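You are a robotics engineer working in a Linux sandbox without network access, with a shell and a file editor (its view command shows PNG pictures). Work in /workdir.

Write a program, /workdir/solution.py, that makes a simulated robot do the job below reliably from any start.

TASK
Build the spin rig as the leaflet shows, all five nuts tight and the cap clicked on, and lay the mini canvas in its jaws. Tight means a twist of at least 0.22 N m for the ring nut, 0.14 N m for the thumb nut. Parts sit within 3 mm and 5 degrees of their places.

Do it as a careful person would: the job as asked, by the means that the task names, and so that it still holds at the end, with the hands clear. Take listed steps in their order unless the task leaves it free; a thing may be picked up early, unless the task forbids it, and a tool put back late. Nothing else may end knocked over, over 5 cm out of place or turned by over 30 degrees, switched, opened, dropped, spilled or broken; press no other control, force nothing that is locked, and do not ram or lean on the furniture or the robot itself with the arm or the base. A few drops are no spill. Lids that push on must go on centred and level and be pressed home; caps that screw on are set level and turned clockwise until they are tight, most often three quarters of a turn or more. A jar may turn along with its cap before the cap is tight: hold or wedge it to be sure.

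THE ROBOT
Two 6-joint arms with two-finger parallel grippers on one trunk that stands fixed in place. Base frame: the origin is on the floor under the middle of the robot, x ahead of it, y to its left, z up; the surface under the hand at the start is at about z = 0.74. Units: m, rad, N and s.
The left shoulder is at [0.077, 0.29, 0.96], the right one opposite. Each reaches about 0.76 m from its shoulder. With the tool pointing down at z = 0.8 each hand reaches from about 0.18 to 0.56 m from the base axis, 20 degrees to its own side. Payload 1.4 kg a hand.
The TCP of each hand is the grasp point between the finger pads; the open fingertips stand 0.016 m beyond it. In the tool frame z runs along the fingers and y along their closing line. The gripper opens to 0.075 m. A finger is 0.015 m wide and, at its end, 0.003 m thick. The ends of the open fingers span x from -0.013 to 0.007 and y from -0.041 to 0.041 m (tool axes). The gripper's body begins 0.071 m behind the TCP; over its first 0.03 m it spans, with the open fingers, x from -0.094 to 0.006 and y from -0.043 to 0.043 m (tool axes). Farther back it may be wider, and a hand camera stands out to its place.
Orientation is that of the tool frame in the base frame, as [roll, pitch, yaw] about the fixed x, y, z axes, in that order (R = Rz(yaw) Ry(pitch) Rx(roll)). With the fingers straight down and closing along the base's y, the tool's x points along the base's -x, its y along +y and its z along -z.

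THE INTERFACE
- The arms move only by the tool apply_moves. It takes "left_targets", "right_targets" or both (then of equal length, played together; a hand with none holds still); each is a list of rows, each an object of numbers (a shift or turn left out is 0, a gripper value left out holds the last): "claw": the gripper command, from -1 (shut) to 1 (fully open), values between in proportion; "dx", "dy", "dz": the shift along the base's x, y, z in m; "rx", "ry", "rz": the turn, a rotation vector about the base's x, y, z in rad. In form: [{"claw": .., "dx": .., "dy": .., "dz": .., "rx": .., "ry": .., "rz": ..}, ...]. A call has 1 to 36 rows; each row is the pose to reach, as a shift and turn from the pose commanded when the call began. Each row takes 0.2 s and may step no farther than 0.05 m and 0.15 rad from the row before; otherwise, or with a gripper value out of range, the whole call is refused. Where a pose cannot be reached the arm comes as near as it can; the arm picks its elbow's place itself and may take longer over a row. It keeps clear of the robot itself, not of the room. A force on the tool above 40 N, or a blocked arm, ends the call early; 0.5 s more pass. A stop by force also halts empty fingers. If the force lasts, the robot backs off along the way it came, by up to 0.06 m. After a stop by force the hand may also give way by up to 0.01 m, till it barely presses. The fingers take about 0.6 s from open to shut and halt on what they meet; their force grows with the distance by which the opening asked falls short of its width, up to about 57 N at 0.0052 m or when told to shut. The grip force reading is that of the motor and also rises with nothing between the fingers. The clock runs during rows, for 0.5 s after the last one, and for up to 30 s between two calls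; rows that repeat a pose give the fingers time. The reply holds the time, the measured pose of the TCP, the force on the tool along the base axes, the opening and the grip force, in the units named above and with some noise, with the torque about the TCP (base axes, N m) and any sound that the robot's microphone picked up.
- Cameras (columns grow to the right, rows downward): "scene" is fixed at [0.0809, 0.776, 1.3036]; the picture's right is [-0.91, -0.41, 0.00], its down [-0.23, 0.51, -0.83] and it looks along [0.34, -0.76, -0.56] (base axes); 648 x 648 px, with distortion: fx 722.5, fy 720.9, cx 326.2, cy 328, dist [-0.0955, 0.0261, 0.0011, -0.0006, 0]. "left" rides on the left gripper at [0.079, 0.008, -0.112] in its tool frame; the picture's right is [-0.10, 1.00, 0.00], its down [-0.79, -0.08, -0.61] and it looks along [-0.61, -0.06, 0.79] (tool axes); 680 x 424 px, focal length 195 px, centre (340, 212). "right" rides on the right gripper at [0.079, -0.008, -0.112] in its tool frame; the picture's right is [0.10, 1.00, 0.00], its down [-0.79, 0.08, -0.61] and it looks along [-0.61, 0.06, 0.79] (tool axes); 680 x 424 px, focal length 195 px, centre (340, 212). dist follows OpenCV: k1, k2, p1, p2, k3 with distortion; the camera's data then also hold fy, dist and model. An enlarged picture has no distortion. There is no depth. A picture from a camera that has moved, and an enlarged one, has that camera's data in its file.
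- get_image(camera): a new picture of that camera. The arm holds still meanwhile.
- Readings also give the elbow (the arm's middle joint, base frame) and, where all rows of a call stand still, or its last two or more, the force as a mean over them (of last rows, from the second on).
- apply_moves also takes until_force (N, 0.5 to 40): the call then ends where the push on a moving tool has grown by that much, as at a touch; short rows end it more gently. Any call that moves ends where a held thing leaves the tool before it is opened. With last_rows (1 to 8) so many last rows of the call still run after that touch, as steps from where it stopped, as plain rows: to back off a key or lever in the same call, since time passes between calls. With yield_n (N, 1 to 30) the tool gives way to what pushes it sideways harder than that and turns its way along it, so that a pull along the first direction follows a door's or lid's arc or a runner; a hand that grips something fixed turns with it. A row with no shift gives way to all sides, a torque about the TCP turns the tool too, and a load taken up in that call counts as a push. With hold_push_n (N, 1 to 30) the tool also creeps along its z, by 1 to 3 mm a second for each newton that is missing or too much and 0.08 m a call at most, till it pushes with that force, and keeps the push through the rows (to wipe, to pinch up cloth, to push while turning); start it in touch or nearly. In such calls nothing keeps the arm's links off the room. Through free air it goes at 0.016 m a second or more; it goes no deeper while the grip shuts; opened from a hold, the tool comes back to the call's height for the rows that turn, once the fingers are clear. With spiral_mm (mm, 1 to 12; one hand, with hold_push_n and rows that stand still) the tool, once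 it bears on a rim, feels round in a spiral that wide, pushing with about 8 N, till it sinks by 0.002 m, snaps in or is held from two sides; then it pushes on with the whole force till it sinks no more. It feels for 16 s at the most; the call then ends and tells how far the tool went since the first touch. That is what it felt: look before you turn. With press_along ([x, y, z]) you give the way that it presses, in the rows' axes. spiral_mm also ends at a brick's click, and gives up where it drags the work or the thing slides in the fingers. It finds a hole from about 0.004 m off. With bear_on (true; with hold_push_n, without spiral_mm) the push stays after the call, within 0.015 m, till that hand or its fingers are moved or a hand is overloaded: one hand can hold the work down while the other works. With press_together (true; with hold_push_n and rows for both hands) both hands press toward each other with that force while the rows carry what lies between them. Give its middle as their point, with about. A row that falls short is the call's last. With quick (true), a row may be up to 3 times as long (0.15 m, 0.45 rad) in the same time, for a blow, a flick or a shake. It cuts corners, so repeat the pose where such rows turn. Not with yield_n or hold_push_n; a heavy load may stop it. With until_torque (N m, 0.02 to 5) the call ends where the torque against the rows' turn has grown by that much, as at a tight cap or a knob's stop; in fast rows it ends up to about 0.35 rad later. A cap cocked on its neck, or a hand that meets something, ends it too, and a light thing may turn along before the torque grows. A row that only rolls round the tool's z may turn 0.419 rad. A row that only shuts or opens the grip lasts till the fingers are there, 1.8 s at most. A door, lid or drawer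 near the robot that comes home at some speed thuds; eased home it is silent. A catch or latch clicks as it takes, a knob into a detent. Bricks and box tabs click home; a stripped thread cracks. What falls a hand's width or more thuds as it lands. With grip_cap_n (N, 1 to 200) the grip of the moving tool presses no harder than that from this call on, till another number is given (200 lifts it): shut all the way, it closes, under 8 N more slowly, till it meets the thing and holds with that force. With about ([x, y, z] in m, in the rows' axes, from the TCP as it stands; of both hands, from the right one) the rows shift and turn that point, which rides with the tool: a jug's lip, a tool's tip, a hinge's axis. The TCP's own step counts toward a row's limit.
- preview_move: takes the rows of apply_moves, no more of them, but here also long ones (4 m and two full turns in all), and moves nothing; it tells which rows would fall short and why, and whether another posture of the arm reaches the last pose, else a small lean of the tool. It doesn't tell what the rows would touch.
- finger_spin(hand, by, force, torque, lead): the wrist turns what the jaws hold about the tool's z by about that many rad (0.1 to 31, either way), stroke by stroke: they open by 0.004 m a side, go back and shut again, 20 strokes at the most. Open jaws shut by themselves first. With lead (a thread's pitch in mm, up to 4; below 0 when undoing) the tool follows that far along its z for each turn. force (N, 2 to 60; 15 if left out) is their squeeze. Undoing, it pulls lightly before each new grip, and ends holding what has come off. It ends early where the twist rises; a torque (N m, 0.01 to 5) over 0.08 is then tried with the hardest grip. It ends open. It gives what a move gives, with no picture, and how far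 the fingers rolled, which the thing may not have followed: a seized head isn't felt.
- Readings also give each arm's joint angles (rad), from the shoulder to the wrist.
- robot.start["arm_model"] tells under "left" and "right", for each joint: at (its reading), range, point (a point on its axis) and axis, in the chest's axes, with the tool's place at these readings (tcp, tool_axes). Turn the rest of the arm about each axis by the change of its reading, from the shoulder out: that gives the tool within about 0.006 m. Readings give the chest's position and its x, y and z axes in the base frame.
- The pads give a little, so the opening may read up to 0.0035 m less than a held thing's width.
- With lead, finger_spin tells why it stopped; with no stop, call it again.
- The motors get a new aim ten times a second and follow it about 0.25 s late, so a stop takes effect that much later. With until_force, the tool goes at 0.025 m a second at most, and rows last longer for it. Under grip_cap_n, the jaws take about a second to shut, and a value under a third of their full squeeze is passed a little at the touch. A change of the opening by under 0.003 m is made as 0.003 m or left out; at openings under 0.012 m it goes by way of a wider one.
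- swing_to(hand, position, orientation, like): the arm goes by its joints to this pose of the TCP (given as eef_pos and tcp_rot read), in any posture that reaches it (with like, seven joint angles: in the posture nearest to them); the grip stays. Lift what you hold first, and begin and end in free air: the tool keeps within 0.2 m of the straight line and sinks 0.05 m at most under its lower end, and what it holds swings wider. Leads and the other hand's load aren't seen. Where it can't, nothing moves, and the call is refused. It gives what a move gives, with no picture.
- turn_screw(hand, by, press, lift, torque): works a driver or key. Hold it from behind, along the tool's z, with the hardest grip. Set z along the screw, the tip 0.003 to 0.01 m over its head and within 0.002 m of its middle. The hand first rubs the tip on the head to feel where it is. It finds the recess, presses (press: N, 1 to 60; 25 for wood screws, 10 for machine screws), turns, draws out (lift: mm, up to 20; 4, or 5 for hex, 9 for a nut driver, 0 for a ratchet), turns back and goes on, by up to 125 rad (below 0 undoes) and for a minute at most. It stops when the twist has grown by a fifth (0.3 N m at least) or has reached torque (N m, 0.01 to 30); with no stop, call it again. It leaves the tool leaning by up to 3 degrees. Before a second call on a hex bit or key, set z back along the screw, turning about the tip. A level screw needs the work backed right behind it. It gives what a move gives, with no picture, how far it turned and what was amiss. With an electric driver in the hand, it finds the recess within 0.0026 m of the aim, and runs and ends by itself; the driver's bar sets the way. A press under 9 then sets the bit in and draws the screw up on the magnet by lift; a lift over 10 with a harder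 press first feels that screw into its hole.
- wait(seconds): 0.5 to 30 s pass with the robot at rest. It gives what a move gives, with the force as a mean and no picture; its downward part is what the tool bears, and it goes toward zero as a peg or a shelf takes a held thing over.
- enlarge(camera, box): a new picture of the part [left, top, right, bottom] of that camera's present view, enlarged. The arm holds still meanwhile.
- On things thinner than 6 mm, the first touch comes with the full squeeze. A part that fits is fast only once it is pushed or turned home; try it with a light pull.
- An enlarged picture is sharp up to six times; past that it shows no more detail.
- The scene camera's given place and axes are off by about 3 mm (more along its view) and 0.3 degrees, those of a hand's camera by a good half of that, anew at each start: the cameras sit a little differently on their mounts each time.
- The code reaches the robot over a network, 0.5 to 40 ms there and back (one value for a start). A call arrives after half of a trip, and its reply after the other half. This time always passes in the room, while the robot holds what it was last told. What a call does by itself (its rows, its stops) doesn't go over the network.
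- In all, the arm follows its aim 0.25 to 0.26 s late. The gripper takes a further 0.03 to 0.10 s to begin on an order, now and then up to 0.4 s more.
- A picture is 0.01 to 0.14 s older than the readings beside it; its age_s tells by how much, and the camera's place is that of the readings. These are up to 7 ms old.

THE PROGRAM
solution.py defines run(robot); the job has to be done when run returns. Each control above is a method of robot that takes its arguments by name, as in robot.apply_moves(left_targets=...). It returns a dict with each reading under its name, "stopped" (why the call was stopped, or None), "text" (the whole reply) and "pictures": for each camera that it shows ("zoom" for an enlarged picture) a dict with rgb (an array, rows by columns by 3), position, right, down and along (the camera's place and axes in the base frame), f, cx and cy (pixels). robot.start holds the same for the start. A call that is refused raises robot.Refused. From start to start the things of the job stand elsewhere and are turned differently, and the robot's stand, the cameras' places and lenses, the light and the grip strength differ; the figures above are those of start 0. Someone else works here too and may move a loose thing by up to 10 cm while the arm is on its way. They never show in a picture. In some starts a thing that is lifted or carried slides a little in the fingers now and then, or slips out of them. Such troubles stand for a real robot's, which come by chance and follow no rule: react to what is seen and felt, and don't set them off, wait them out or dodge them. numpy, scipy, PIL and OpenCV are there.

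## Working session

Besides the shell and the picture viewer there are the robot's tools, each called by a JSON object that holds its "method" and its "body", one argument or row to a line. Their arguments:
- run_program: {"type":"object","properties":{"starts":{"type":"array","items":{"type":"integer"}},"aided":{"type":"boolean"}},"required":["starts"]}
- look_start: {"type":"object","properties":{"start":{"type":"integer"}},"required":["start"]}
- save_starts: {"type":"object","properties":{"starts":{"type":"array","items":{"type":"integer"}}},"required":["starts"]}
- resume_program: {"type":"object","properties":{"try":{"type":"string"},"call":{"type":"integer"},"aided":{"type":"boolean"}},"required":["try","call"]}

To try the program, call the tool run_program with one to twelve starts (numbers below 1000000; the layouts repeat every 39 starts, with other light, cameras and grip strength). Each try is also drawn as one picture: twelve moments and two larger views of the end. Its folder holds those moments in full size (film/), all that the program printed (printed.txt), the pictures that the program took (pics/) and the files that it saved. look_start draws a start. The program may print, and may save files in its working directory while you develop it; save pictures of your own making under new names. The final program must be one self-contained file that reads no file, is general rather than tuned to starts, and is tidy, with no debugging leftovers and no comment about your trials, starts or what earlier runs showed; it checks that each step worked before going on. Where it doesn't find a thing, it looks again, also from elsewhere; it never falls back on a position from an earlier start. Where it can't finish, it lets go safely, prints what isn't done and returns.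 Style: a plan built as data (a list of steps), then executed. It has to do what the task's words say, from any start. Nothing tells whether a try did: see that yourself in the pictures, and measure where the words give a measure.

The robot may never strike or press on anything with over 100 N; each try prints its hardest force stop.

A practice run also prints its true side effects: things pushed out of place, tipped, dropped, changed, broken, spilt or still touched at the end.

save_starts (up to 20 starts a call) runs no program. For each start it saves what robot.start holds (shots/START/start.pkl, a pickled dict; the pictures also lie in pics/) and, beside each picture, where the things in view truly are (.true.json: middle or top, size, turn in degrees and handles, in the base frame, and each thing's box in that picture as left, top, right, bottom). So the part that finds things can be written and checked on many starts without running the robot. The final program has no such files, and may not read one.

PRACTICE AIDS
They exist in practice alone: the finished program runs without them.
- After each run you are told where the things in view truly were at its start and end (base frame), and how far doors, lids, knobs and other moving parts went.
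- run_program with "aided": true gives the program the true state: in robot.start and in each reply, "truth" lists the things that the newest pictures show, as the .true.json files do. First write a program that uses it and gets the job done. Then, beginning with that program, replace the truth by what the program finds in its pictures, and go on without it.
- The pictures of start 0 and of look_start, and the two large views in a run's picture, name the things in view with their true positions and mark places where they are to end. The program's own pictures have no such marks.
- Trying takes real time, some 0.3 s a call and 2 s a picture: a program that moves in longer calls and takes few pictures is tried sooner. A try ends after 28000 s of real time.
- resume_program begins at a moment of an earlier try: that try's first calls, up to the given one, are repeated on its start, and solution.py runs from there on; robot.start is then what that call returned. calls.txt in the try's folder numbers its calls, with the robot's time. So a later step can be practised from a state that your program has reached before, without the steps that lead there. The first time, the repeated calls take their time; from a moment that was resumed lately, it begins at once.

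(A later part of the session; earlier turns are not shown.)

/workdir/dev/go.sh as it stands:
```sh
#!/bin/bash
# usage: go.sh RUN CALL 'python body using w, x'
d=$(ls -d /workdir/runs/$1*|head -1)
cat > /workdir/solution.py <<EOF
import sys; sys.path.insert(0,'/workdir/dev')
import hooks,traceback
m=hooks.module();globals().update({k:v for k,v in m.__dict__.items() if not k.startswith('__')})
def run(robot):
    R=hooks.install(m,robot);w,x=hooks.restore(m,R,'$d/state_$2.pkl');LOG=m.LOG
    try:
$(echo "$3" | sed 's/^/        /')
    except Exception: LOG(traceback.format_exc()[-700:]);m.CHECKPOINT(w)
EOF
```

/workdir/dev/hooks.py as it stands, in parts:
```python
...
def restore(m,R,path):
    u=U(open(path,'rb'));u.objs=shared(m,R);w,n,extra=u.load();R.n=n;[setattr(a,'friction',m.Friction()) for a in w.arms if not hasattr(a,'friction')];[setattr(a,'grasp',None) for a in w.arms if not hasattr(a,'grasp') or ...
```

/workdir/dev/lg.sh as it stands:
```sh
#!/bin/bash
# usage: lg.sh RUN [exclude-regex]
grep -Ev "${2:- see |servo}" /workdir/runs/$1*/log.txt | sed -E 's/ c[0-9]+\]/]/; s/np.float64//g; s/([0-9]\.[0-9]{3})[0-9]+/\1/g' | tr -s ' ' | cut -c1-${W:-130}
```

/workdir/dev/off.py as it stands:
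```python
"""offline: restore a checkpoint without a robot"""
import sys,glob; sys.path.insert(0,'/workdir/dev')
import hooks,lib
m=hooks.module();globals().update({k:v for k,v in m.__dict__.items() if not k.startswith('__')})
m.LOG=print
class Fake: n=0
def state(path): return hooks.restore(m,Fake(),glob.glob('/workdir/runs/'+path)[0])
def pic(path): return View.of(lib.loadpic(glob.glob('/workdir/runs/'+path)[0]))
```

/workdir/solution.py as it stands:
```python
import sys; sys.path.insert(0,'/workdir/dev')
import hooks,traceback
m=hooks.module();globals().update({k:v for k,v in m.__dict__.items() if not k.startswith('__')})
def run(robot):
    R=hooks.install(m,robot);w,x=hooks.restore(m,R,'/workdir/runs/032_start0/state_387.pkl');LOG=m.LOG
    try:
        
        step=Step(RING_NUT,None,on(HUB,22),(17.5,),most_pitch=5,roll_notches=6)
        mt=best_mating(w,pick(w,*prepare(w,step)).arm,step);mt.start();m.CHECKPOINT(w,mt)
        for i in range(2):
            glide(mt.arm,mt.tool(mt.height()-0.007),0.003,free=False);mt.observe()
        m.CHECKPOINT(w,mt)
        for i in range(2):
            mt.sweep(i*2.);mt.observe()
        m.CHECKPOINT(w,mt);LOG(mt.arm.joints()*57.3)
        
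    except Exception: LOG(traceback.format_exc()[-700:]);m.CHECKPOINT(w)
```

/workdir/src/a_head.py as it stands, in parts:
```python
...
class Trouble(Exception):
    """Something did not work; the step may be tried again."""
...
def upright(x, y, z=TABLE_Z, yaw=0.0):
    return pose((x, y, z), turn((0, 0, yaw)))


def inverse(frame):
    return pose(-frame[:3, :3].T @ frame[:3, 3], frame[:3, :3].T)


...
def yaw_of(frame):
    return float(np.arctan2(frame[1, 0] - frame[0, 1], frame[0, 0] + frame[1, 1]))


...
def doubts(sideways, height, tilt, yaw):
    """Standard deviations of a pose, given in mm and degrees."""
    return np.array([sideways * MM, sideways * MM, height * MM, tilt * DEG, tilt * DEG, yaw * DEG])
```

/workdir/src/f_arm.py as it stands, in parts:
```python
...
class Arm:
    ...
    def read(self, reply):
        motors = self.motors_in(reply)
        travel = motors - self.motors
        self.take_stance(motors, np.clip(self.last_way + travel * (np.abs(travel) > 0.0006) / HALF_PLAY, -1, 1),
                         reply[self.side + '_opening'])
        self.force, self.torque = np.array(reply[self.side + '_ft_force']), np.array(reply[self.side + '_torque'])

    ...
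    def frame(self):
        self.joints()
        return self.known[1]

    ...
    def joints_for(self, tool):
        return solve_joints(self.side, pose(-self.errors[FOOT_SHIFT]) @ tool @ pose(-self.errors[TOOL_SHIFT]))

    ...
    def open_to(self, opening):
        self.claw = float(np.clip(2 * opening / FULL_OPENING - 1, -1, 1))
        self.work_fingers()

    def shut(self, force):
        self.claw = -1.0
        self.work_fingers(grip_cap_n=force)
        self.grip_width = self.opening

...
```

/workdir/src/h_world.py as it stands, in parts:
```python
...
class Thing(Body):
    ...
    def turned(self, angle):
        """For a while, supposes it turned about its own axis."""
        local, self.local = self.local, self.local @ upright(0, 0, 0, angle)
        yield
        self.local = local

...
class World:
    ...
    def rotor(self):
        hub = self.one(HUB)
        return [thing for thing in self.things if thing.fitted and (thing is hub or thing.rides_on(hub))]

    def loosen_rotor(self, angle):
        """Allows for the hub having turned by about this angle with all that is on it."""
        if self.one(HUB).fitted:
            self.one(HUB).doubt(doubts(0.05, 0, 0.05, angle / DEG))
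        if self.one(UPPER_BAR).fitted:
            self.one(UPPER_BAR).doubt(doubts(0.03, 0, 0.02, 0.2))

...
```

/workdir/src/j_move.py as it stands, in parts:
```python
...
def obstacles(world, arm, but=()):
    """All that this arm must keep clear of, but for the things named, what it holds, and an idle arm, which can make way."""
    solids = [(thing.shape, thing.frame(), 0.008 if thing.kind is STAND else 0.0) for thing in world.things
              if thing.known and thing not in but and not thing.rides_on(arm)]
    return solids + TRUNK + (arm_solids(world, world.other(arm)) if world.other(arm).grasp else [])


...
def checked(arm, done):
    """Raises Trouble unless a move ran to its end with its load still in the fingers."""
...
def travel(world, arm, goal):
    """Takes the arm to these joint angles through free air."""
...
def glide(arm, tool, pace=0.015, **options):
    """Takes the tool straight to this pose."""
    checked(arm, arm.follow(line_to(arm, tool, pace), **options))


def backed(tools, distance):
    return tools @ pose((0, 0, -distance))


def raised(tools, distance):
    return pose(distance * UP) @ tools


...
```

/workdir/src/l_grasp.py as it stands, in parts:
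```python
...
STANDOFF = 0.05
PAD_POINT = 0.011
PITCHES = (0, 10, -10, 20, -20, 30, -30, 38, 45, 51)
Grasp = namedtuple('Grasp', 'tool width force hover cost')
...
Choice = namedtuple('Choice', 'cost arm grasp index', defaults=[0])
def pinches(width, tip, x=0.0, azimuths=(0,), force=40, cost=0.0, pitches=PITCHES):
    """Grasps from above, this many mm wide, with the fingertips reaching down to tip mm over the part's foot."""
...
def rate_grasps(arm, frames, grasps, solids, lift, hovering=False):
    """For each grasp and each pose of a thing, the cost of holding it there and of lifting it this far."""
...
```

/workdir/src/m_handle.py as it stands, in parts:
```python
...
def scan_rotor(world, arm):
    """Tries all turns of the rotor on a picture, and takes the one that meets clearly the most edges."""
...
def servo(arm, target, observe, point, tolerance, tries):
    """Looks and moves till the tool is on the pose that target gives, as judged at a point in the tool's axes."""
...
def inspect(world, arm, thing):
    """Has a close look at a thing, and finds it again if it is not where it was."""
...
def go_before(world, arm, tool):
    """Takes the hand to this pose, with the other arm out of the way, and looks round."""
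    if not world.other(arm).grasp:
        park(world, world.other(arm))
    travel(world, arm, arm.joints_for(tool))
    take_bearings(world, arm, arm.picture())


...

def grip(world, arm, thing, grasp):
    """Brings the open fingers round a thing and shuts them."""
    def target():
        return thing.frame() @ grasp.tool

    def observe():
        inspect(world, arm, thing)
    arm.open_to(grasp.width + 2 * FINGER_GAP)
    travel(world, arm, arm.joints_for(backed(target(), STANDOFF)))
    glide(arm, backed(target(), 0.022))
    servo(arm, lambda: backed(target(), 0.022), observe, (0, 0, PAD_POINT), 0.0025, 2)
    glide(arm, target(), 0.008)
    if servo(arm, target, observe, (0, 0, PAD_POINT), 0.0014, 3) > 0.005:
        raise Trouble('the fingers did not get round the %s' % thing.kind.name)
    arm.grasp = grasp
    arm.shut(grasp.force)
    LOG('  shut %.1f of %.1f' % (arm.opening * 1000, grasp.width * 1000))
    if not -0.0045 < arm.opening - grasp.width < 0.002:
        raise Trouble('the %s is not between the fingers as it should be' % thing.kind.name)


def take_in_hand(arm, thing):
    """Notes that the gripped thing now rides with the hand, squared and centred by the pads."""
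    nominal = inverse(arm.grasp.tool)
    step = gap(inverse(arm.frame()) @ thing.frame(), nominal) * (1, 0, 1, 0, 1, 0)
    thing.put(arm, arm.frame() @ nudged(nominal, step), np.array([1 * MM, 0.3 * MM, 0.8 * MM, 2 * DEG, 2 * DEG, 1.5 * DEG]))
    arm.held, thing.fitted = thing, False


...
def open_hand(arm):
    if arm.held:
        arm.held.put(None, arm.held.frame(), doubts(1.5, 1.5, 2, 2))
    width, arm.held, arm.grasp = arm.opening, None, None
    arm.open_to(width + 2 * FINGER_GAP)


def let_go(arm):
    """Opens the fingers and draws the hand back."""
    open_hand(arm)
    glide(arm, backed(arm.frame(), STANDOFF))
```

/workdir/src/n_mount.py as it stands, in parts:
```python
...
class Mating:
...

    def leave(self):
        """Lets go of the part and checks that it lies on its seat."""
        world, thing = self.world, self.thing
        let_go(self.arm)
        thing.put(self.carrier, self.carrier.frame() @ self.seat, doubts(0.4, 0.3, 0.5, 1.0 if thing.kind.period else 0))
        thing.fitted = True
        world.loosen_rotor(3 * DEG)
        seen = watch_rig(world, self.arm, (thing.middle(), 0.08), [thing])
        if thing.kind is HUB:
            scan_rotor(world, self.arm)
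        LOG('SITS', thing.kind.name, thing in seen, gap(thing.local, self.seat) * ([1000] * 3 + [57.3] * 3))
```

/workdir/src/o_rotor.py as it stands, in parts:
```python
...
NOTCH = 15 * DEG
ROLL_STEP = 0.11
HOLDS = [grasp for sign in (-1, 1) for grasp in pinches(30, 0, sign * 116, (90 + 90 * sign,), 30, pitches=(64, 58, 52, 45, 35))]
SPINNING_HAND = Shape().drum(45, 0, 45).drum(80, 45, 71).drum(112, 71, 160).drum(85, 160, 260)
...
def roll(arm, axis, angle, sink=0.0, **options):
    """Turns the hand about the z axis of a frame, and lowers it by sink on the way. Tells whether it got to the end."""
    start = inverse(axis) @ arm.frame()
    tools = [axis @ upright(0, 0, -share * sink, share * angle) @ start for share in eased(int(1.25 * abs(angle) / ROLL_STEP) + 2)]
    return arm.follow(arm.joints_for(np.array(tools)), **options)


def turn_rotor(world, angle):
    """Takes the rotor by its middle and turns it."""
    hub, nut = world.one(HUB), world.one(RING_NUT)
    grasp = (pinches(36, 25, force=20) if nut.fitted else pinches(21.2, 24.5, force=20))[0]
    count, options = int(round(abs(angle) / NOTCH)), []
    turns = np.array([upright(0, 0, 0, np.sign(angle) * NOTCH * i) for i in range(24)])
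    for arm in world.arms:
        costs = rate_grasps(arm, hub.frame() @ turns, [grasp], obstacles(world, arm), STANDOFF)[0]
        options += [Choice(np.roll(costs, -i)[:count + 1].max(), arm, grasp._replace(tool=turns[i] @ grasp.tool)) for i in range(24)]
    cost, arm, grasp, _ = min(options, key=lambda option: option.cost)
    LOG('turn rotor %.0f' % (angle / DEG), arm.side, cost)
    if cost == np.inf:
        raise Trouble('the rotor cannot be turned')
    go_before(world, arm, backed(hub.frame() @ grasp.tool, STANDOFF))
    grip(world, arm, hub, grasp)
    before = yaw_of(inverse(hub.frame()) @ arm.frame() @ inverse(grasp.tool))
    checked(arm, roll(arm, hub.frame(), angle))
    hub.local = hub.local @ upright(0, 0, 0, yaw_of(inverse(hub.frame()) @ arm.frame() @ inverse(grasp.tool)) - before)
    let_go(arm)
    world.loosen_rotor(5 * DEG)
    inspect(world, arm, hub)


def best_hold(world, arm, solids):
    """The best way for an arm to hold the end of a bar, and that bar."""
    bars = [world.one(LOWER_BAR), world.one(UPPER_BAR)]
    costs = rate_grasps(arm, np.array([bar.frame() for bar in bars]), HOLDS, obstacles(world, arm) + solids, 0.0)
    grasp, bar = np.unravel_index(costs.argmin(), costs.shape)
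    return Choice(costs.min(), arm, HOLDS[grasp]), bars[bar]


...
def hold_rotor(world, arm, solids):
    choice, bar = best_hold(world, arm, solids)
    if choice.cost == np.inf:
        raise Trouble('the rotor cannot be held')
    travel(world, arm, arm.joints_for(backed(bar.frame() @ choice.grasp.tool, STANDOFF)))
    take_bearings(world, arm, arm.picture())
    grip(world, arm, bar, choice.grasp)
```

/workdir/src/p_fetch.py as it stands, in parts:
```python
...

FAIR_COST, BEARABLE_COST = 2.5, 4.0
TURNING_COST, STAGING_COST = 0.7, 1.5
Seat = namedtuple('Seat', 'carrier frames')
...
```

View /workdir/out/a.png

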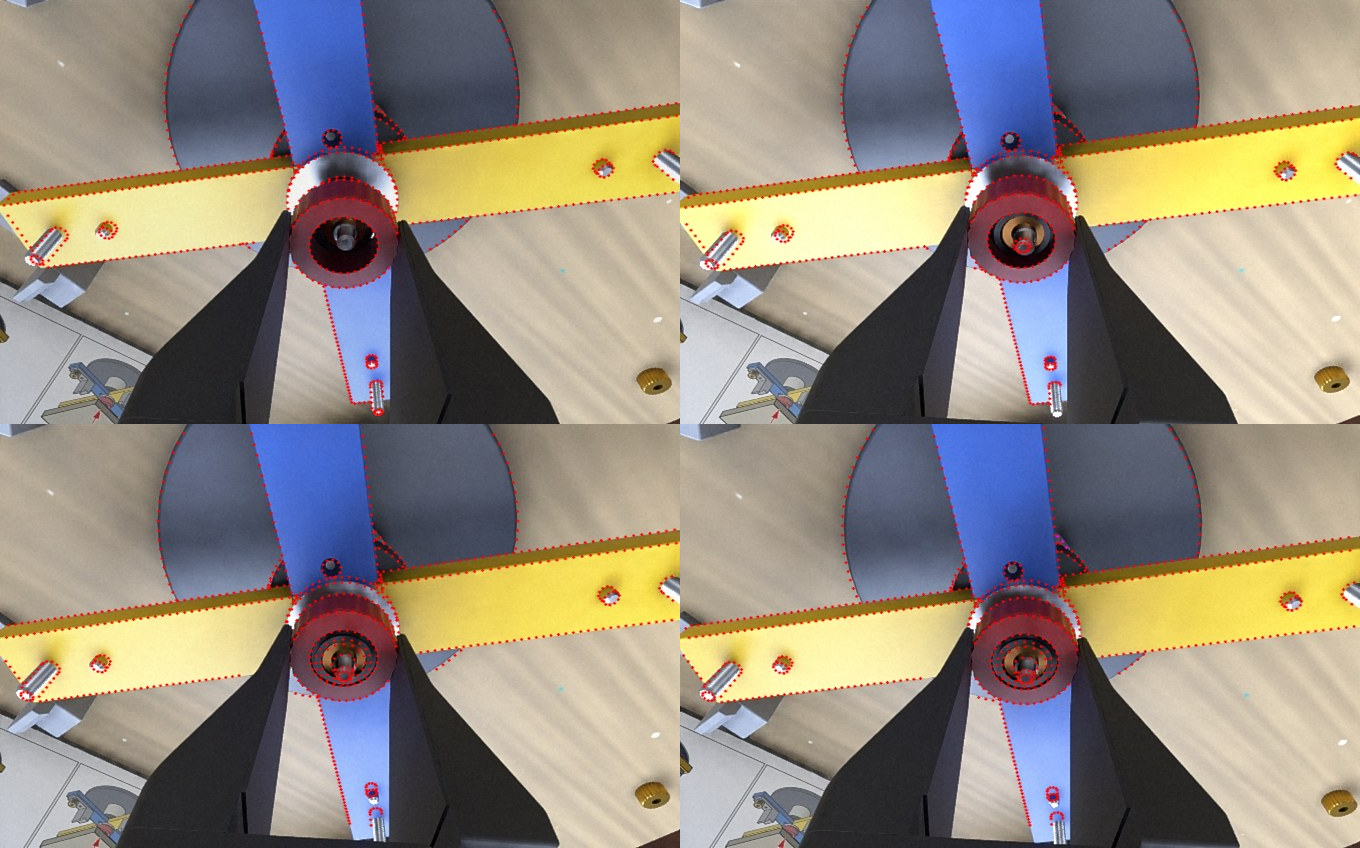

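```bash
cd /workdir && cat >> dev/hooks.py <<'E'
def truth(R,*names):
    t=R.last.get('truth') or []
    return '; '.join('%s %s %s'%(x.get('name'),np.round(np.array(x.get('middle',x.get('top')))*1000),x.get('turn',x.get('turn_deg'))) for x in t if any(n in x.get('name','') for n in names))
E
head -c 600 shots/0/pics/000_scene.true.json; dev/go.sh 034 412 "
mt=x;a=mt.arm
glide(a,mt.tool(0.002),0.003,free=False);mt.observe();LOG(hooks.truth(R,'ring nut','hub'));m.CHECKPOINT(w,mt)
for i in range(6):
    r=a.call('finger_spin',hand=a.side,by=3.2,force=15,lead=1.5);LOG(a.joints()*57.3,a.opening,a.force,a.torque*100)
    watch_rig(w,a,(a.held.middle(),0.075));LOG(hooks.truth(R,'ring nut','hub'),a.frame()[:3,3]*1000)
"
```

```text
{"time_s": 0.0, "things": [{"name": "round rig base", "centre": [0.348, 0.043, 0.786], "size": [0.16, 0.16, 0.092], "yaw": -86.0, "tilt": 0, "foot_top_z": [0.74, 0.832], "box": [313, 294, 433, 390]}, {"name": "bearing washer", "centre": [0.2, -0.21, 0.754], "size": [0.032, 0.032, 0.005], "yaw": 88.0, "tilt": 0, "foot_top_z": [0.752, 0.757], "box": [512, 273, 534, 287]}, {"name": "bearing washer", "centre": [0.182, -0.314, 0.754], "size": [0.032, 0.032, 0.005], "yaw": 91.0, "tilt": 0, "foot_top_z": [0.752, 0.757], "box": [536, 247, 542, 257]}, {"name": "ball cage", "centre": [0.198, -0.262, 0.7
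```

```bash
cd /workdir && python - <<'E'
p='dev/hooks.py';s=open(p).read()
s=s[:s.index('def truth(')]+'''def truth(R,*names):
    t=R.last.get('truth') or []
    if isinstance(t,dict): t=t['things']
    return 'TRUE '+'; '.join('%s %s yaw %s tilt %s'%(x['name'],np.round(np.array(x['centre'])*1000),x.get('yaw'),x.get('tilt')) for x in t if any(n in x['name'] for n in names))
'''
open(p,'w').write(s)
E
```

```text
(no output)
```

{"method": "resume_program", "body": {
  "try": "034_start0",
  "call": 412,
  "aided": true
}}

```text
start 0: the program ran to its end; ended at 796 s after 14 calls; force stops 0; side effects: spin low is still touched; picture: runs/035_start0/film.png
truly, at the start (base frame, m): round rig base middle [0.348, 0.043, 0.786], turned -86.0 degrees; bearing washer middle [0.2, -0.21, 0.754], turned 88.0 degrees; bearing washer middle [0.182, -0.314, 0.754], turned 91.0 degrees; ball cage middle [0.198, -0.262, 0.755], turned 88.0 degrees; splash sleeve middle [0.475, -0.167, 0.757], turned -113.0 degrees; bronze bush middle [0.322, -0.219, 0.759], turned -28.0 degrees; rig hub middle [0.364, -0.298, 0.76], turned -64.0 degrees; lower cross bar middle [0.298, 0.187, 0.753], turned -5.0 degrees; upper cross bar middle [0.357, 0.268, 0.753], turned 5.0 degrees; wide clamp washer middle [0.194, -0.368, 0.754], turned 88.0 degrees; canvas jaw middle [0.354, -0.099, 0.76], turned -158.0 degrees; canvas jaw middle [0.198, -0.091, 0.76], turned -177.0 degrees; canvas jaw middle [0.498, -0.043, 0.76], turned -104.0 degrees; canvas jaw middle [0.327, -0.42, 0.76], turned 8.0 degrees; mini canvas middle [0.57, 0.267, 0.795], turned -110.0 degrees; ring nut middle [0.478, -0.4, 0.746], turned 48.0 degrees
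truly, at the end (base frame, m): round rig base middle [0.348, 0.043, 0.786], turned -86.0 degrees; splash sleeve middle [0.349, 0.044, 0.768], turned -53.0 degrees; bronze bush middle [0.348, 0.043, 0.805], turned -98.0 degrees; rig hub middle [0.349, 0.043, 0.805], turned 22.0 degrees; lower cross bar middle [0.35, 0.043, 0.807], turned -159.0 degrees; upper cross bar middle [0.35, 0.043, 0.807], turned -68.0 degrees; wide clamp washer middle [0.35, 0.044, 0.806], turned 31.0 degrees; canvas jaw middle [0.354, -0.099, 0.76], turned -158.0 degrees; canvas jaw middle [0.198, -0.091, 0.76], turned -177.0 degrees; canvas jaw middle [0.498, -0.043, 0.76], turned -104.0 degrees; canvas jaw middle [0.327, -0.42, 0.76], turned 8.0 degrees; mini canvas middle [0.57, 0.267, 0.795], turned -110.0 degrees; ring nut middle [0.349, 0.043, 0.818], turned 35.0 degrees; thumb nut middle [0.278, 0.369, 0.745], turned 96.0 degrees; thumb nut middle [0.173, 0.01, 0.745], turned -97.0 degrees; thumb nut middle [0.335, 0.341, 0.745], turned -101.0 degrees
```

```bash
cd /workdir && W=420 dev/lg.sh 035 | tail -32
```

```text
[414 534s] miss [-0.1 -0.1 4.5 -0.2 0.2 0.2]
[414 534s] TRUE rig hub [348. 42. 806.] yaw 52.0 tilt 2; ring nut [348. 42. 818.] yaw 129.0 tilt 2
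[414 534s] SAVED 414
[415 566s] ! finger_spin {'hand': 'right', 'by': 3.2, 'force': 15, 'lead': 1.5} fingers rolled: 1.204 | strokes: 4 | stopped: the arm has no room for the strokes
[415 566s] [44.3 47.1 75.2 58.5 -0.3 91.2] 0.039 [5.2 6. 0.7] [-3. 5. 3.]
[416 566s] TRUE rig hub [348. 44. 805.] yaw 38.0 tilt 0; ring nut [348. 44. 818.] yaw 59.0 tilt 0 [352.8 45.1 820.8]
[417 632s] ! finger_spin {'hand': 'right', 'by': 3.2, 'force': 15, 'lead': 1.5} fingers rolled: 0.052 | strokes: 3
[417 632s] [ 44.2 42.4 83.5 53.3 -1. 113. ] 0.075 [0.7 1.3 1.3] [-3. 7. 4.]
[418 632s] TRUE rig hub [349. 43. 805.] yaw 28.0 tilt 0; ring nut [349. 43. 818.] yaw 48.0 tilt 0 [353.9 47.3 823.6]
[419 663s] ! finger_spin {'hand': 'right', 'by': 3.2, 'force': 15, 'lead': 1.5} fingers rolled: 0.052 | strokes: 3 | stopped: the arm has no room for the strokes
[419 663s] [ 44.4 44.1 80.6 56.2 -1.8 113.2] 0.037 [4.1 4.9 0.3] [-6. -3. 2.]
[420 663s] TRUE rig hub [349. 43. 805.] yaw 21.0 tilt 0; ring nut [349. 43. 818.] yaw 42.0 tilt 0 [352.7 48.1 821.7]
[421 695s] ! finger_spin {'hand': 'right', 'by': 3.2, 'force': 15, 'lead': 1.5} fingers rolled: 0.052 | strokes: 3 | stopped: the arm has no room for the strokes
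[421 695s] [ 44.4 45.4 78.4 58.4 -3.2 113.2] 0.036 [ 3.1 2.8 -0.7] [-6. -6. 3.]
[422 695s] TRUE rig hub [348. 42. 805.] yaw 15.0 tilt 0; ring nut [348. 42. 818.] yaw 38.0 tilt 0 [349.3 51.9 822.5]
[423 723s] ! finger_spin {'hand': 'right', 'by': 3.2, 'force': 15, 'lead': 1.5} fingers rolled: 0.052 | strokes: 3 | stopped: the arm has no room for the strokes
[423 723s] [ 44.7 48.1 74.2 61. -5.8 106.9] 0.034 [ 4.9 5. -1. ] [ 5. -6. 3.]
[424 723s] TRUE rig hub [349. 43. 805.] yaw 28.0 tilt 0; ring nut [349. 43. 818.] yaw 49.0 tilt 0 [343.1 61.1 822.6]
[425 796s] ! finger_spin {'hand': 'right', 'by': 3.2, 'force': 15, 'lead': 1.5} fingers rolled: 0.052 | strokes: 3
[425 796s] [ 44.8 47.4 76.6 58.8 -6.6 113.3] 0.075 [-0.7 0.3 2.8] [-3. 9. 4.]
[426 796s] TRUE rig hub [349. 43. 805.] yaw 22.0 tilt 0; ring nut [349. 43. 818.] yaw 35.0 tilt 0 [344. 63.1 818.1]
```

```bash
cd /workdir
python - <<'E'
p='src/m_handle.py';s=open(p).read()
old=s[s.index("def grip(world"):s.index("def take_in_hand")]
new='''def close_in(world, arm, thing, target, tolerance):
    """Looks and moves till the open fingers stand round a thing."""
    if servo(arm, target, lambda: inspect(world, arm, thing), (0, 0, PAD_POINT), tolerance, 3) > 0.005:
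        raise Trouble('the fingers did not get round the %s' % thing.kind.name)


def reach_round(world, arm, thing, grasp):
    """Brings the open fingers round a thing."""
    def target(distance=0.0):
        return backed(thing.frame() @ grasp.tool, distance)
    arm.open_to(grasp.width + 2 * FINGER_GAP)
    travel(world, arm, arm.joints_for(target(STANDOFF)))
    glide(arm, target(0.022))
    close_in(world, arm, thing, lambda: target(0.022), 0.0025)
    glide(arm, target(), 0.008)
    close_in(world, arm, thing, target, 0.0014)
    arm.grasp = grasp


def shut_on(arm, thing, force):
    arm.shut(force)
    LOG('  shut %.1f of %.1f' % (arm.opening * 1000, arm.grasp.width * 1000))
    if not -0.0045 < arm.opening - arm.grasp.width < 0.002:
        raise Trouble('the %s is not between the fingers as it should be' % thing.kind.name)


def grip(world, arm, thing, grasp):
    reach_round(world, arm, thing, grasp)
    shut_on(arm, thing, grasp.force)


'''
s=s.replace(old,new)
s=s.replace('''    width, arm.held, arm.grasp = arm.opening, None, None
    arm.open_to(width + 2 * FINGER_GAP)''','''    arm.held = arm.grasp = None
    if arm.claw == -1:
        arm.open_to(arm.opening + 2 * FINGER_GAP)''')
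open(p,'w').write(s)

p='src/o_rotor.py';s=open(p).read()
s=s.replace("    grip(world, arm, bar, choice.grasp)","    reach_round(world, arm, bar, choice.grasp)")
s+='''

SPIN_GRASPS = {RING_NUT: pinches(36, 3)[0], THUMB_NUT: pinches(18.6, 3)[0]}
Window = namedtuple('Window', 'cost arm grasp angle')
Window.__doc__ = 'A grasp from which a hand can roll clockwise by angle.'


def best_window(world, arm, nut):
    """The best stroke that an arm can make on a nut."""
    grasp, turns = SPIN_GRASPS[nut.kind], np.array([upright(0, 0, 0, -i * NOTCH) for i in range(24)])
    costs = rate_grasps(arm, nut.frame() @ turns, [grasp], obstacles(world, arm, [nut]), 0.0)[0]
    return min((Window(np.roll(costs, -first)[:count + 1].max() + 12 / count, arm, grasp._replace(tool=turns[first] @ grasp.tool), count * NOTCH)
                for first in range(24) for count in range(3, 15)), key=lambda window: window.cost)
'''
open(p,'w').write(s)
p='src/n_mount.py';s=open(p).read()
s=s.replace('''    def leave(self):
        """Lets go of the part and checks that it lies on its seat."""''','''    def leave(self, rest=0.0):
        """Lets go of the part and checks that it lies on its seat, or this high above it."""''')
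s=s.replace("thing.put(self.carrier, self.carrier.frame() @ self.seat, doubts(0.4, 0.3, 0.5,","thing.put(self.carrier, self.carrier.frame() @ raised(self.seat, rest), doubts(0.4, 1.0 if rest else 0.3, 0.5,")
open(p,'w').write(s)
E
dev/go.sh 035 414 "
mt=x;a=mt.arm;mt.leave(0.0045);nut=w.one(RING_NUT)
for b in w.arms: LOG(b.side,best_window(w,b,nut)[::3])
o=w.other(a);angle,solids=plan_hold(w,o);LOG(angle,len(solids))
park(w,a);hold_rotor(w,o,solids);win=best_window(w,a,nut);LOG(win[::3])
travel(w,a,a.joints_for(backed(nut.frame()@win.grasp.tool,STANDOFF)));take_bearings(w,a,a.picture())
reach_round(w,a,nut,win.grasp);m.CHECKPOINT(w,win)
"
```

```text
(no output)
```

{"method": "resume_program", "body": {
  "try": "035_start0",
  "call": 414,
  "aided": true
}}

```text
start 0: the program ran to its end; ended at 544 s after 4 calls; force stops 0; side effects: none; picture: runs/036_start0/film.png
truly, at the start (base frame, m): round rig base middle [0.348, 0.043, 0.786], turned -86.0 degrees; bearing washer middle [0.2, -0.21, 0.754], turned 88.0 degrees; bearing washer middle [0.182, -0.314, 0.754], turned 91.0 degrees; ball cage middle [0.198, -0.262, 0.755], turned 88.0 degrees; splash sleeve middle [0.475, -0.167, 0.757], turned -113.0 degrees; bronze bush middle [0.322, -0.219, 0.759], turned -28.0 degrees; rig hub middle [0.364, -0.298, 0.76], turned -64.0 degrees; lower cross bar middle [0.298, 0.187, 0.753], turned -5.0 degrees; upper cross bar middle [0.357, 0.268, 0.753], turned 5.0 degrees; wide clamp washer middle [0.194, -0.368, 0.754], turned 88.0 degrees; canvas jaw middle [0.354, -0.099, 0.76], turned -158.0 degrees; canvas jaw middle [0.198, -0.091, 0.76], turned -177.0 degrees; canvas jaw middle [0.498, -0.043, 0.76], turned -104.0 degrees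; canvas jaw middle [0.327, -0.42, 0.76], turned 8.0 degrees; mini canvas middle [0.57, 0.267, 0.795], turned -110.0 degrees; ring nut middle [0.478, -0.4, 0.746], turned 48.0 degrees
truly, at the end (base frame, m): round rig base middle [0.348, 0.043, 0.786], turned -86.0 degrees; splash sleeve middle [0.348, 0.044, 0.768], turned -53.0 degrees; bronze bush middle [0.348, 0.043, 0.805], turned -98.0 degrees; rig hub middle [0.349, 0.043, 0.805], turned 52.0 degrees; lower cross bar middle [0.349, 0.043, 0.807], turned -129.0 degrees; upper cross bar middle [0.349, 0.043, 0.807], turned -41.0 degrees; wide clamp washer middle [0.349, 0.043, 0.806], turned 65.0 degrees; canvas jaw middle [0.354, -0.099, 0.76], turned -158.0 degrees; canvas jaw middle [0.198, -0.091, 0.76], turned -177.0 degrees; canvas jaw middle [0.498, -0.043, 0.76], turned -104.0 degrees; canvas jaw middle [0.327, -0.42, 0.76], turned 8.0 degrees; mini canvas middle [0.57, 0.267, 0.795], turned -110.0 degrees; ring nut middle [0.349, 0.043, 0.818], turned 129.0 degrees; spindle cap middle [0.502, -0.268, 0.745], turned 67.0 degrees; thumb nut middle [0.278, 0.369, 0.745], turned 96.0 degrees; thumb nut middle [0.335, 0.341, 0.745], turned -101.0 degrees
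```

```bash
cd /workdir && W=220 dev/lg.sh 036 " see " | tail -32
```

```text
[417 537s] SITS ring nut True [-0.1 -0.1 4.5 -0.1 -0.5 -0. ]
[417 537s] left ((1.282), 3.665)
[417 537s] right ((1.397), 3.665)
[417 537s] holds [[ inf inf inf 1.1 1.6 1.2 1.1]
 [ 0. -0.3 0.3 -0.5 0.5 -0.8 0.8]]
[417 537s] -0.523 1
[418 544s] Traceback (most recent call last):
 File "solution.py", line 11, in run
 park(w,a);hold_rotor(w,o,solids);win=best_window(w,a,nut);LOG(win[::3])
 ~~~~~~~~~~^^^^^^^^^^^^
 File "/workdir/src/o_rotor.py", line 77, in hold_rotor
 raise Trouble('the rotor cannot be held')
sol.Trouble: the rotor cannot be held

[418 544s] SAVED 418
```

```bash
cd /workdir && python - <<'E'
p='src/o_rotor.py';s=open(p).read()
old=s[s.index("def turn_rotor("):s.index("def best_hold")]
new='''def best_crank(world, angle):
    """The best grasp for turning the rotor so far, in the axes of the part that is taken, and that part."""
    hub, bars = world.one(HUB), [part for part in world.rotor() if part.kind in (LOWER_BAR, UPPER_BAR)]
    options, grasps = [], BAR_CRANKS if bars else NECK_CRANKS
    for arm, part in itertools.product(world.arms, bars or [hub]):
        costs = np.zeros(len(grasps))
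        for share in np.linspace(0, 1, int(abs(angle) / (2 * NOTCH)) + 2):
            with hub.turned(share * angle):
                costs = np.maximum(costs, rate_grasps(arm, part.frame()[None], grasps, obstacles(world, arm), STANDOFF)[:, 0])
        options += [(Choice(cost + grasp.cost, arm, grasp), part) for cost, grasp in zip(costs, grasps)]
    return min(options, key=lambda option: option[0].cost)


def turn_rotor(world, angle):
    """Takes the rotor near its middle and turns it, in two goes if one is too much for the arms."""
    hub, ((cost, arm, grasp, _), part) = world.one(HUB), best_crank(world, angle)
    LOG('turn rotor %.0f' % (angle / DEG), arm.side, cost)
    if cost > BEARABLE_COST and abs(angle) > 2.5 * NOTCH:
        turn_rotor(world, angle / 2)
        return turn_rotor(world, angle / 2)
    if cost == np.inf:
        raise Trouble('the rotor cannot be turned')
    go_before(world, arm, backed(part.frame() @ grasp.tool, STANDOFF))
    grip(world, arm, part, grasp)
    before = arm.frame()
    done = roll(arm, hub.frame(), angle)
    hub.local = hub.local @ upright(0, 0, 0, yaw_of(arm.frame() @ inverse(before)))
    world.loosen_rotor(3 * DEG)
    checked(arm, done)
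    let_go(arm)
    inspect(world, arm, hub)
    if part is hub:
        scan_rotor(world, arm)


'''
s=s.replace(old,new)
s=s.replace("HOLDS = [","""NECK_CRANKS = pinches(21.2, 22, 0, range(0, 360, 30), 20, pitches=(0, 20))
BAR_CRANKS = [grasp for x in (-42, 42) for grasp in pinches(30, 2, x, (0, 180), 20, pitches=(0, -20, 20))]
HOLDS = [""")
open(p,'w').write(s)
p='src/p_fetch.py';s=open(p).read()
s=s.replace("FAIR_COST, BEARABLE_COST = 2.5, 4.0\n","")
open(p,'w').write(s)
p='src/l_grasp.py';s=open(p).read()
s=s.replace("PITCHES = (","FAIR_COST, BEARABLE_COST = 2.5, 4.0\nPITCHES = (")
open(p,'w').write(s)
E
dev/go.sh 036 418 "
a=w.arms[1];nut=w.one(RING_NUT)
o=w.other(a);angle,solids=plan_hold(w,o);LOG(angle,len(solids));turn_rotor(w,angle);LOG(hooks.truth(R,'ring nut','hub'),yaw_of(w.one(HUB).frame())/DEG)
hold_rotor(w,o,solids);win=best_window(w,a,nut);LOG(win[::3])
travel(w,a,a.joints_for(backed(nut.frame()@win.grasp.tool,STANDOFF)));take_bearings(w,a,a.picture())
reach_round(w,a,nut,win.grasp);m.CHECKPOINT(w,win)
"
```

```text
(no output)
```

{"method": "resume_program", "body": {
  "try": "036_start0",
  "call": 418,
  "aided": true
}}

```text
start 0: the program ran to its end; ended at 590 s after 31 calls; force stops 0; side effects: none; picture: runs/037_start0/film.png
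truly, at the start (base frame, m): round rig base middle [0.348, 0.043, 0.786], turned -86.0 degrees; bearing washer middle [0.2, -0.21, 0.754], turned 88.0 degrees; bearing washer middle [0.182, -0.314, 0.754], turned 91.0 degrees; ball cage middle [0.198, -0.262, 0.755], turned 88.0 degrees; splash sleeve middle [0.475, -0.167, 0.757], turned -113.0 degrees; bronze bush middle [0.322, -0.219, 0.759], turned -28.0 degrees; rig hub middle [0.364, -0.298, 0.76], turned -64.0 degrees; lower cross bar middle [0.298, 0.187, 0.753], turned -5.0 degrees; upper cross bar middle [0.357, 0.268, 0.753], turned 5.0 degrees; wide clamp washer middle [0.194, -0.368, 0.754], turned 88.0 degrees; canvas jaw middle [0.354, -0.099, 0.76], turned -158.0 degrees; canvas jaw middle [0.198, -0.091, 0.76], turned -177.0 degrees; canvas jaw middle [0.498, -0.043, 0.76], turned -104.0 degrees; canvas jaw middle [0.327, -0.42, 0.76], turned 8.0 degrees; mini canvas middle [0.57, 0.267, 0.795], turned -110.0 degrees; ring nut middle [0.478, -0.4, 0.746], turned 48.0 degrees
truly, at the end (base frame, m): round rig base middle [0.348, 0.043, 0.786], turned -86.0 degrees; splash sleeve middle [0.348, 0.044, 0.768], turned -53.0 degrees; bronze bush middle [0.348, 0.043, 0.805], turned -99.0 degrees; rig hub middle [0.349, 0.043, 0.805], turned 23.0 degrees; lower cross bar middle [0.349, 0.043, 0.807], turned -159.0 degrees; upper cross bar middle [0.349, 0.043, 0.807], turned -69.0 degrees; wide clamp washer middle [0.349, 0.043, 0.806], turned 36.0 degrees; canvas jaw middle [0.354, -0.099, 0.76], turned -158.0 degrees; canvas jaw middle [0.198, -0.091, 0.76], turned -177.0 degrees; canvas jaw middle [0.498, -0.043, 0.76], turned -104.0 degrees; canvas jaw middle [0.327, -0.42, 0.76], turned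 8.0 degrees; mini canvas middle [0.57, 0.267, 0.795], turned -110.0 degrees; ring nut middle [0.349, 0.043, 0.818], turned 100.0 degrees; spindle cap middle [0.502, -0.268, 0.745], turned 67.0 degrees; thumb nut middle [0.278, 0.369, 0.745], turned 96.0 degrees; thumb nut middle [0.173, 0.01, 0.745], turned -97.0 degrees
```

```bash
cd /workdir && W=220 dev/lg.sh 037 " see " | tail -32; ls runs/037_start0/film
```

```text
[418 0s] holds [[ inf inf inf 1.1 1.6 1.2 1.1]
 [ 0. -0.3 0.3 -0.5 0.5 -0.8 0.8]]
[418 0s] -0.523 1
[418 0s] turn rotor -30 left 0.314
[425 554s] servo [ 1.4 0. -2.2] tilt 0.2
[427 557s] servo [ 0.6 0.8 -0.7] tilt 0.4
[428 558s] shut 29.5 of 30.0
[432 564s] TRUE rig hub [349. 43. 805.] yaw 23.0 tilt 0; ring nut [349. 43. 818.] yaw 100.0 tilt 0 -159.146
[438 574s] servo [-1.1 -0.8 -0. ] tilt 0.9
[440 575s] servo [ 1. -0.4 -0.6] tilt 0.4
[440 575s] ((1.395), 3.665)
[447 588s] servo [-0.8 -1.3 -0.4] tilt 0.4
[449 590s] servo [-0.5 -0.4 -1.8] tilt 0.6
[449 590s] SAVED 449
00_533s.png
01_533s.png
02_561s.png
03_561s.png
04_561s.png
05_561s.png
06_590s.png
07_590s.png
08_590s.png
09_590s.png
10_590s.png
11_590s.png
```

View /workdir/runs/037_start0/film/11_590s.png

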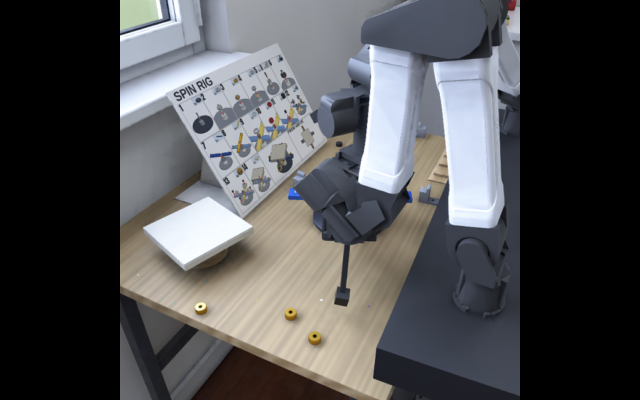

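```bash
cd /workdir && dev/go.sh 037 449 "
win=x;a=win.arm;nut=w.one(RING_NUT)
def show(tag):
    lag=solve_joints(a.side,a.command)-a.motors if a.command is not None else np.zeros(6)
    LOG(tag,'j6 %.0f'%(a.motors[5]/DEG),'lag',lag*1000,'F',a.force,'T',a.torque*100,'op %.1f'%(a.opening*1000),'off',carry(inverse(nut.frame()),carry(a.frame(),(0,0,.011)))*1000,hooks.truth(R,'ring nut','hub'))
for k in range(5):
    a.shut(8);show('shut')
    for i in range(3):
        start=inverse(nut.frame())@a.frame() if i==0 else None
        z=carry(inverse(nut.frame()),a.frame()[:3,3])[2]
        tools=[nut.frame()@upright(0,0,0,-(i+s)*win.angle/3)@win.grasp.tool for s in eased(14)]
        tools=[shifted(t,(z-win.grasp.tool[2,3]-0.0003)*UP) for t in tools]
        a.follow(a.joints_for(np.array(tools)),free=False,bend=a.bend_for(-1.0*UP,nut.middle()));show(' roll')
    a.open_to(0.048);nut.doubt(doubts(.1,1,.1,0));inspect(w,a,nut);LOG('height',(nut.local[2,3]-.022)*1000,hooks.truth(R,'ring nut','hub'))
    tools=[nut.frame()@upright(0,0,0,-(1-s)*win.angle)@win.grasp.tool for s in eased(34)]
    a.follow(a.joints_for(np.array(tools)));close_in(w,a,nut,lambda:nut.frame()@win.grasp.tool,0.0014);m.CHECKPOINT(w,win)
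"
```

```text
(no output)
```

{"method": "resume_program", "body": {
  "try": "037_start0",
  "call": 449,
  "aided": true
}}

```text
start 0: the program ran to its end; ended at 715 s after 57 calls; force stops 0; side effects: none; picture: runs/038_start0/film.png
truly, at the start (base frame, m): round rig base middle [0.348, 0.043, 0.786], turned -86.0 degrees; bearing washer middle [0.2, -0.21, 0.754], turned 88.0 degrees; bearing washer middle [0.182, -0.314, 0.754], turned 91.0 degrees; ball cage middle [0.198, -0.262, 0.755], turned 88.0 degrees; splash sleeve middle [0.475, -0.167, 0.757], turned -113.0 degrees; bronze bush middle [0.322, -0.219, 0.759], turned -28.0 degrees; rig hub middle [0.364, -0.298, 0.76], turned -64.0 degrees; lower cross bar middle [0.298, 0.187, 0.753], turned -5.0 degrees; upper cross bar middle [0.357, 0.268, 0.753], turned 5.0 degrees; wide clamp washer middle [0.194, -0.368, 0.754], turned 88.0 degrees; canvas jaw middle [0.354, -0.099, 0.76], turned -158.0 degrees; canvas jaw middle [0.198, -0.091, 0.76], turned -177.0 degrees; canvas jaw middle [0.498, -0.043, 0.76], turned -104.0 degrees; canvas jaw middle [0.327, -0.42, 0.76], turned 8.0 degrees; mini canvas middle [0.57, 0.267, 0.795], turned -110.0 degrees; ring nut middle [0.478, -0.4, 0.746], turned 48.0 degrees
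truly, at the end (base frame, m): round rig base middle [0.348, 0.043, 0.786], turned -86.0 degrees; splash sleeve middle [0.348, 0.044, 0.768], turned -53.0 degrees; bronze bush middle [0.348, 0.043, 0.805], turned -105.0 degrees; rig hub middle [0.347, 0.043, 0.805], turned 14.0 degrees; lower cross bar middle [0.347, 0.043, 0.807], turned -165.0 degrees; upper cross bar middle [0.347, 0.043, 0.807], turned -73.0 degrees; wide clamp washer middle [0.347, 0.043, 0.806], turned 31.0 degrees; canvas jaw middle [0.354, -0.099, 0.76], turned -158.0 degrees; canvas jaw middle [0.198, -0.091, 0.76], turned -177.0 degrees; canvas jaw middle [0.498, -0.043, 0.76], turned -104.0 degrees; canvas jaw middle [0.327, -0.42, 0.76], turned 8.0 degrees; mini canvas middle [0.57, 0.267, 0.795], turned -110.0 degrees; ring nut middle [0.347, 0.043, 0.814], turned 136.0 degrees; spindle cap middle [0.502, -0.268, 0.745], turned 67.0 degrees; thumb nut middle [0.278, 0.369, 0.745], turned 96.0 degrees; thumb nut middle [0.335, 0.341, 0.745], turned -101.0 degrees
```

```bash
cd /workdir && W=260 dev/lg.sh 038 " see |servo" | sed 's/TRUE rig hub//; s/ring nut//; s/tilt /t/g' | tail -42
```

```text
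[450 592s] shut j6 -98 lag [-0.9 20.8 4.8 -5.8 -6.2 12.1] F [-1.4 -1.6 2.7] T [ 3. -5. 7.] op 35.4 off [-0. -0. 7.3]  [349. 43. 805.] yaw 23.0 t0;  [349. 43. 818.] yaw 100.0 t0
[451 596s] roll j6 -30 lag [-6.2 23.2 -3.1 2.1 -5.8 17. ] F [-6.4 -9. 0.2] T [ 4. -8. 14.] op 35.4 off [0.1 1. 6.9]  [348. 43. 806.] yaw 14.0 t1;  [348. 43. 818.] yaw 30.0 t1
[452 600s] roll j6 34 lag [ -7.3 -30.7 20.1 -17. 3.1 15.5] F [ 4.9 6.2 -0.1] T [ 5. -6. 10.] op 35.4 off [1.4 0.7 7.3]  [348. 44. 806.] yaw 14.0 t1;  [349. 44. 818.] yaw -40.0 t1
[453 603s] roll j6 102 lag [ -8.2 -25.4 13.3 -11.8 5.8 11.7] F [4.1 5.3 0.1] T [-6. -3. 12.] op 35.4 off [0.4 0.6 6. ]  [348. 44. 805.] yaw 14.0 t1;  [349. 43. 817.] yaw -110.0 t1
[455 604s] height 3.598  [348. 44. 805.] yaw 14.0 t0;  [348. 44. 817.] yaw -110.0 t0
[458 613s] SAVED 458
[459 616s] shut j6 -93 lag [ 5.9 -29.2 9.1 -6.5 -5.3 -9.8] F [2.6 4. 0.2] T [-4. -7. -3.] op 35.2 off [ 0.3 -0.9 6.7]  [348. 44. 805.] yaw 15.0 t0;  [348. 44. 817.] yaw -110.0 t0
[460 620s] roll j6 -26 lag [ -3.9 27. -12.5 7.3 -6.9 18.9] F [-5.3 -8.8 1.8] T [12. -2. 5.] op 35.2 off [-0.8 0.5 6. ]  [347. 43. 806.] yaw 14.0 t1;  [348. 44. 817.] yaw -179.0 t1
[461 623s] roll j6 39 lag [ -7.2 -21.1 2.8 -9.4 3.9 14.6] F [6.6 7.5 0.5] T [-5. 3. 8.] op 35.1 off [-1.3 1.1 5.8]  [347. 43. 805.] yaw 14.0 t1;  [348. 43. 817.] yaw 111.0 t1
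[462 627s] roll j6 106 lag [ 1. -26.1 19.2 -20.3 8.7 16.9] F [ 5. 6.3 -0.2] T [-1. -7. 11.] op 35.1 off [-0.4 4.2 5.7]  [348. 43. 805.] yaw 14.0 t1;  [348. 43. 817.] yaw 42.0 t1
[464 628s] height 2.743  [347. 43. 805.] yaw 14.0 t0;  [347. 43. 816.] yaw 42.0 t0
[473 641s] SAVED 473
[474 643s] shut j6 -91 lag [ 5.9 -30. 14.5 -10.9 8.7 9.3] F [ 4.6 4.9 -1. ] T [-4. 4. 4.] op 34.8 off [ 1.4 -0.1 8.8]  [348. 44. 805.] yaw 15.0 t0;  [348. 44. 816.] yaw 42.0 t0
[475 647s] roll j6 -25 lag [ -6. 29.3 -16.3 12.6 -0. 15.5] F [-6.6 -7.2 0. ] T [ 1. -3. 10.] op 34.8 off [-0.4 0.5 8.2]  [348. 43. 805.] yaw 14.0 t1;  [348. 43. 816.] yaw -27.0 t1
[476 651s] roll j6 39 lag [ -4.7 -32.5 22.3 -23.1 -6.1 16.7] F [6. 7.7 0.7] T [-4. 1. 7.] op 34.8 off [-0.6 0.3 7.9]  [347. 43. 806.] yaw 14.0 t1;  [347. 43. 816.] yaw -97.0 t1
[477 655s] roll j6 107 lag [ 2.9 -26.4 18.7 -17.8 9.1 20.4] F [ 4.4 5.1 -0.1] T [ 6. -9. 11.] op 34.8 off [-0.1 3.2 7.8]  [347. 43. 805.] yaw 14.0 t0;  [347. 43. 816.] yaw -166.0 t0
[479 656s] height 1.805  [347. 43. 805.] yaw 14.0 t0;  [347. 43. 816.] yaw -166.0 t0
[486 667s] SAVED 486
[487 670s] shut j6 -91 lag [ -3.4 -5.2 -0. -12.4 9.3 9.1] F [-1.5 -1. 0. ] T [-3. 7. 6.] op 34.7 off [ 0. -0.4 8.3]  [347. 43. 805.] yaw 14.0 t0;  [347. 43. 816.] yaw -166.0 t0
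[488 673s] roll j6 -24 lag [ -6. 29.8 -18.1 11.1 1.4 18.8] F [-6.3 -7.3 1. ] T [ 7. -3. 10.] op 34.7 off [-0.6 0.2 7.3]  [347. 43. 805.] yaw 14.0 t1;  [347. 43. 815.] yaw 125.0 t1
[489 677s] roll j6 40 lag [ -3.8 -20.3 1.4 -5.9 -8.1 14.9] F [6.7 7.3 0.1] T [-8. 1. 9.] op 34.7 off [-0.6 -0.5 7.1]  [347. 42. 805.] yaw 13.0 t1;  [347. 42. 815.] yaw 55.0 t1
[490 681s] roll j6 108 lag [ 2.8 -22. 11.6 -12.9 6. 19.5] F [ 4.9 3.9 -0.1] T [ 9. -7. 10.] op 34.7 off [-0.6 2.3 6.9]  [347. 43. 805.] yaw 13.0 t1;  [347. 43. 815.] yaw -14.0 t1
[492 682s] height 1.106  [347. 43. 805.] yaw 13.0 t0;  [347. 43. 815.] yaw -14.0 t0
[497 692s] SAVED 497
[498 694s] shut j6 -91 lag [ -3.1 -28.7 15.7 -15.5 -4.9 -1.4] F [ 2.3 4.5 -0.6] T [-5. 1. -5.] op 34.5 off [ 0.7 -0.2 9.5]  [347. 43. 805.] yaw 14.0 t0;  [347. 43. 815.] yaw -14.0 t0
[499 698s] roll j6 -24 lag [-5.1 23. -4.7 3.8 1.5 19.2] F [-6.1 -7.3 1. ] T [ 1. 2. 11.] op 34.5 off [0.3 0.5 8.8]  [347. 43. 806.] yaw 13.0 t1;  [347. 43. 815.] yaw -84.0 t1
[500 701s] roll j6 40 lag [ -4.7 -17.6 -1.1 0.5 -1.4 16.5] F [4.4 4.4 0.5] T [ 4. -3. 9.] op 34.5 off [ 0.5 -0.8 8.9]  [348. 43. 806.] yaw 14.0 t1;  [348. 42. 814.] yaw -154.0 t1
[501 705s] roll j6 108 lag [ 6.3 -19.9 7.8 -7.6 -2.3 15.8] F [ 6.5 4.1 -0.9] T [ 1. -1. 10.] op 34.5 off [-0. 1.5 8.9]  [348. 43. 806.] yaw 13.0 t1;  [348. 42. 814.] yaw 136.0 t1
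[503 706s] height 0.121  [347. 43. 805.] yaw 14.0 t0;  [347. 43. 814.] yaw 136.0 t0
[506 715s] SAVED 506
```

```bash
cd /workdir && dev/go.sh 038 506 "
win=x;a=win.arm;nut=w.one(RING_NUT)
def show(tag):
    lag=solve_joints(a.side,a.command)-a.motors if a.command is not None else np.zeros(6)
    t={x['name']:x for x in R.last['truth']}
    LOG(tag,'j6 %.1f'%(a.motors[5]/DEG),'lag6 %.0f'%(lag[5]*1000),'F',a.force,'Tz %.2f'%a.torque[2],'gf',R.last[a.side+'_grasp_force'],[t[k]['yaw'] for k in ('ring nut','rig hub') if k in t],t['ring nut']['centre'])
ang=0
for f,n in ((8,7),(14,4),(22,4),(35,3),(57,3)):
    a.shut(f);show('shut %d'%f)
    if ang==0: z=carry(inverse(nut.frame()),a.frame()[:3,3])[2]
    for i in range(n):
        tools=[shifted(nut.frame()@upright(0,0,0,-(ang+10*s)*DEG)@win.grasp.tool,(z-win.grasp.tool[2,3])*UP) for s in eased(4)];ang+=10
        a.follow(a.joints_for(np.array(tools)),free=False);show(' roll %d'%ang)
"
```

```text
(no output)
```

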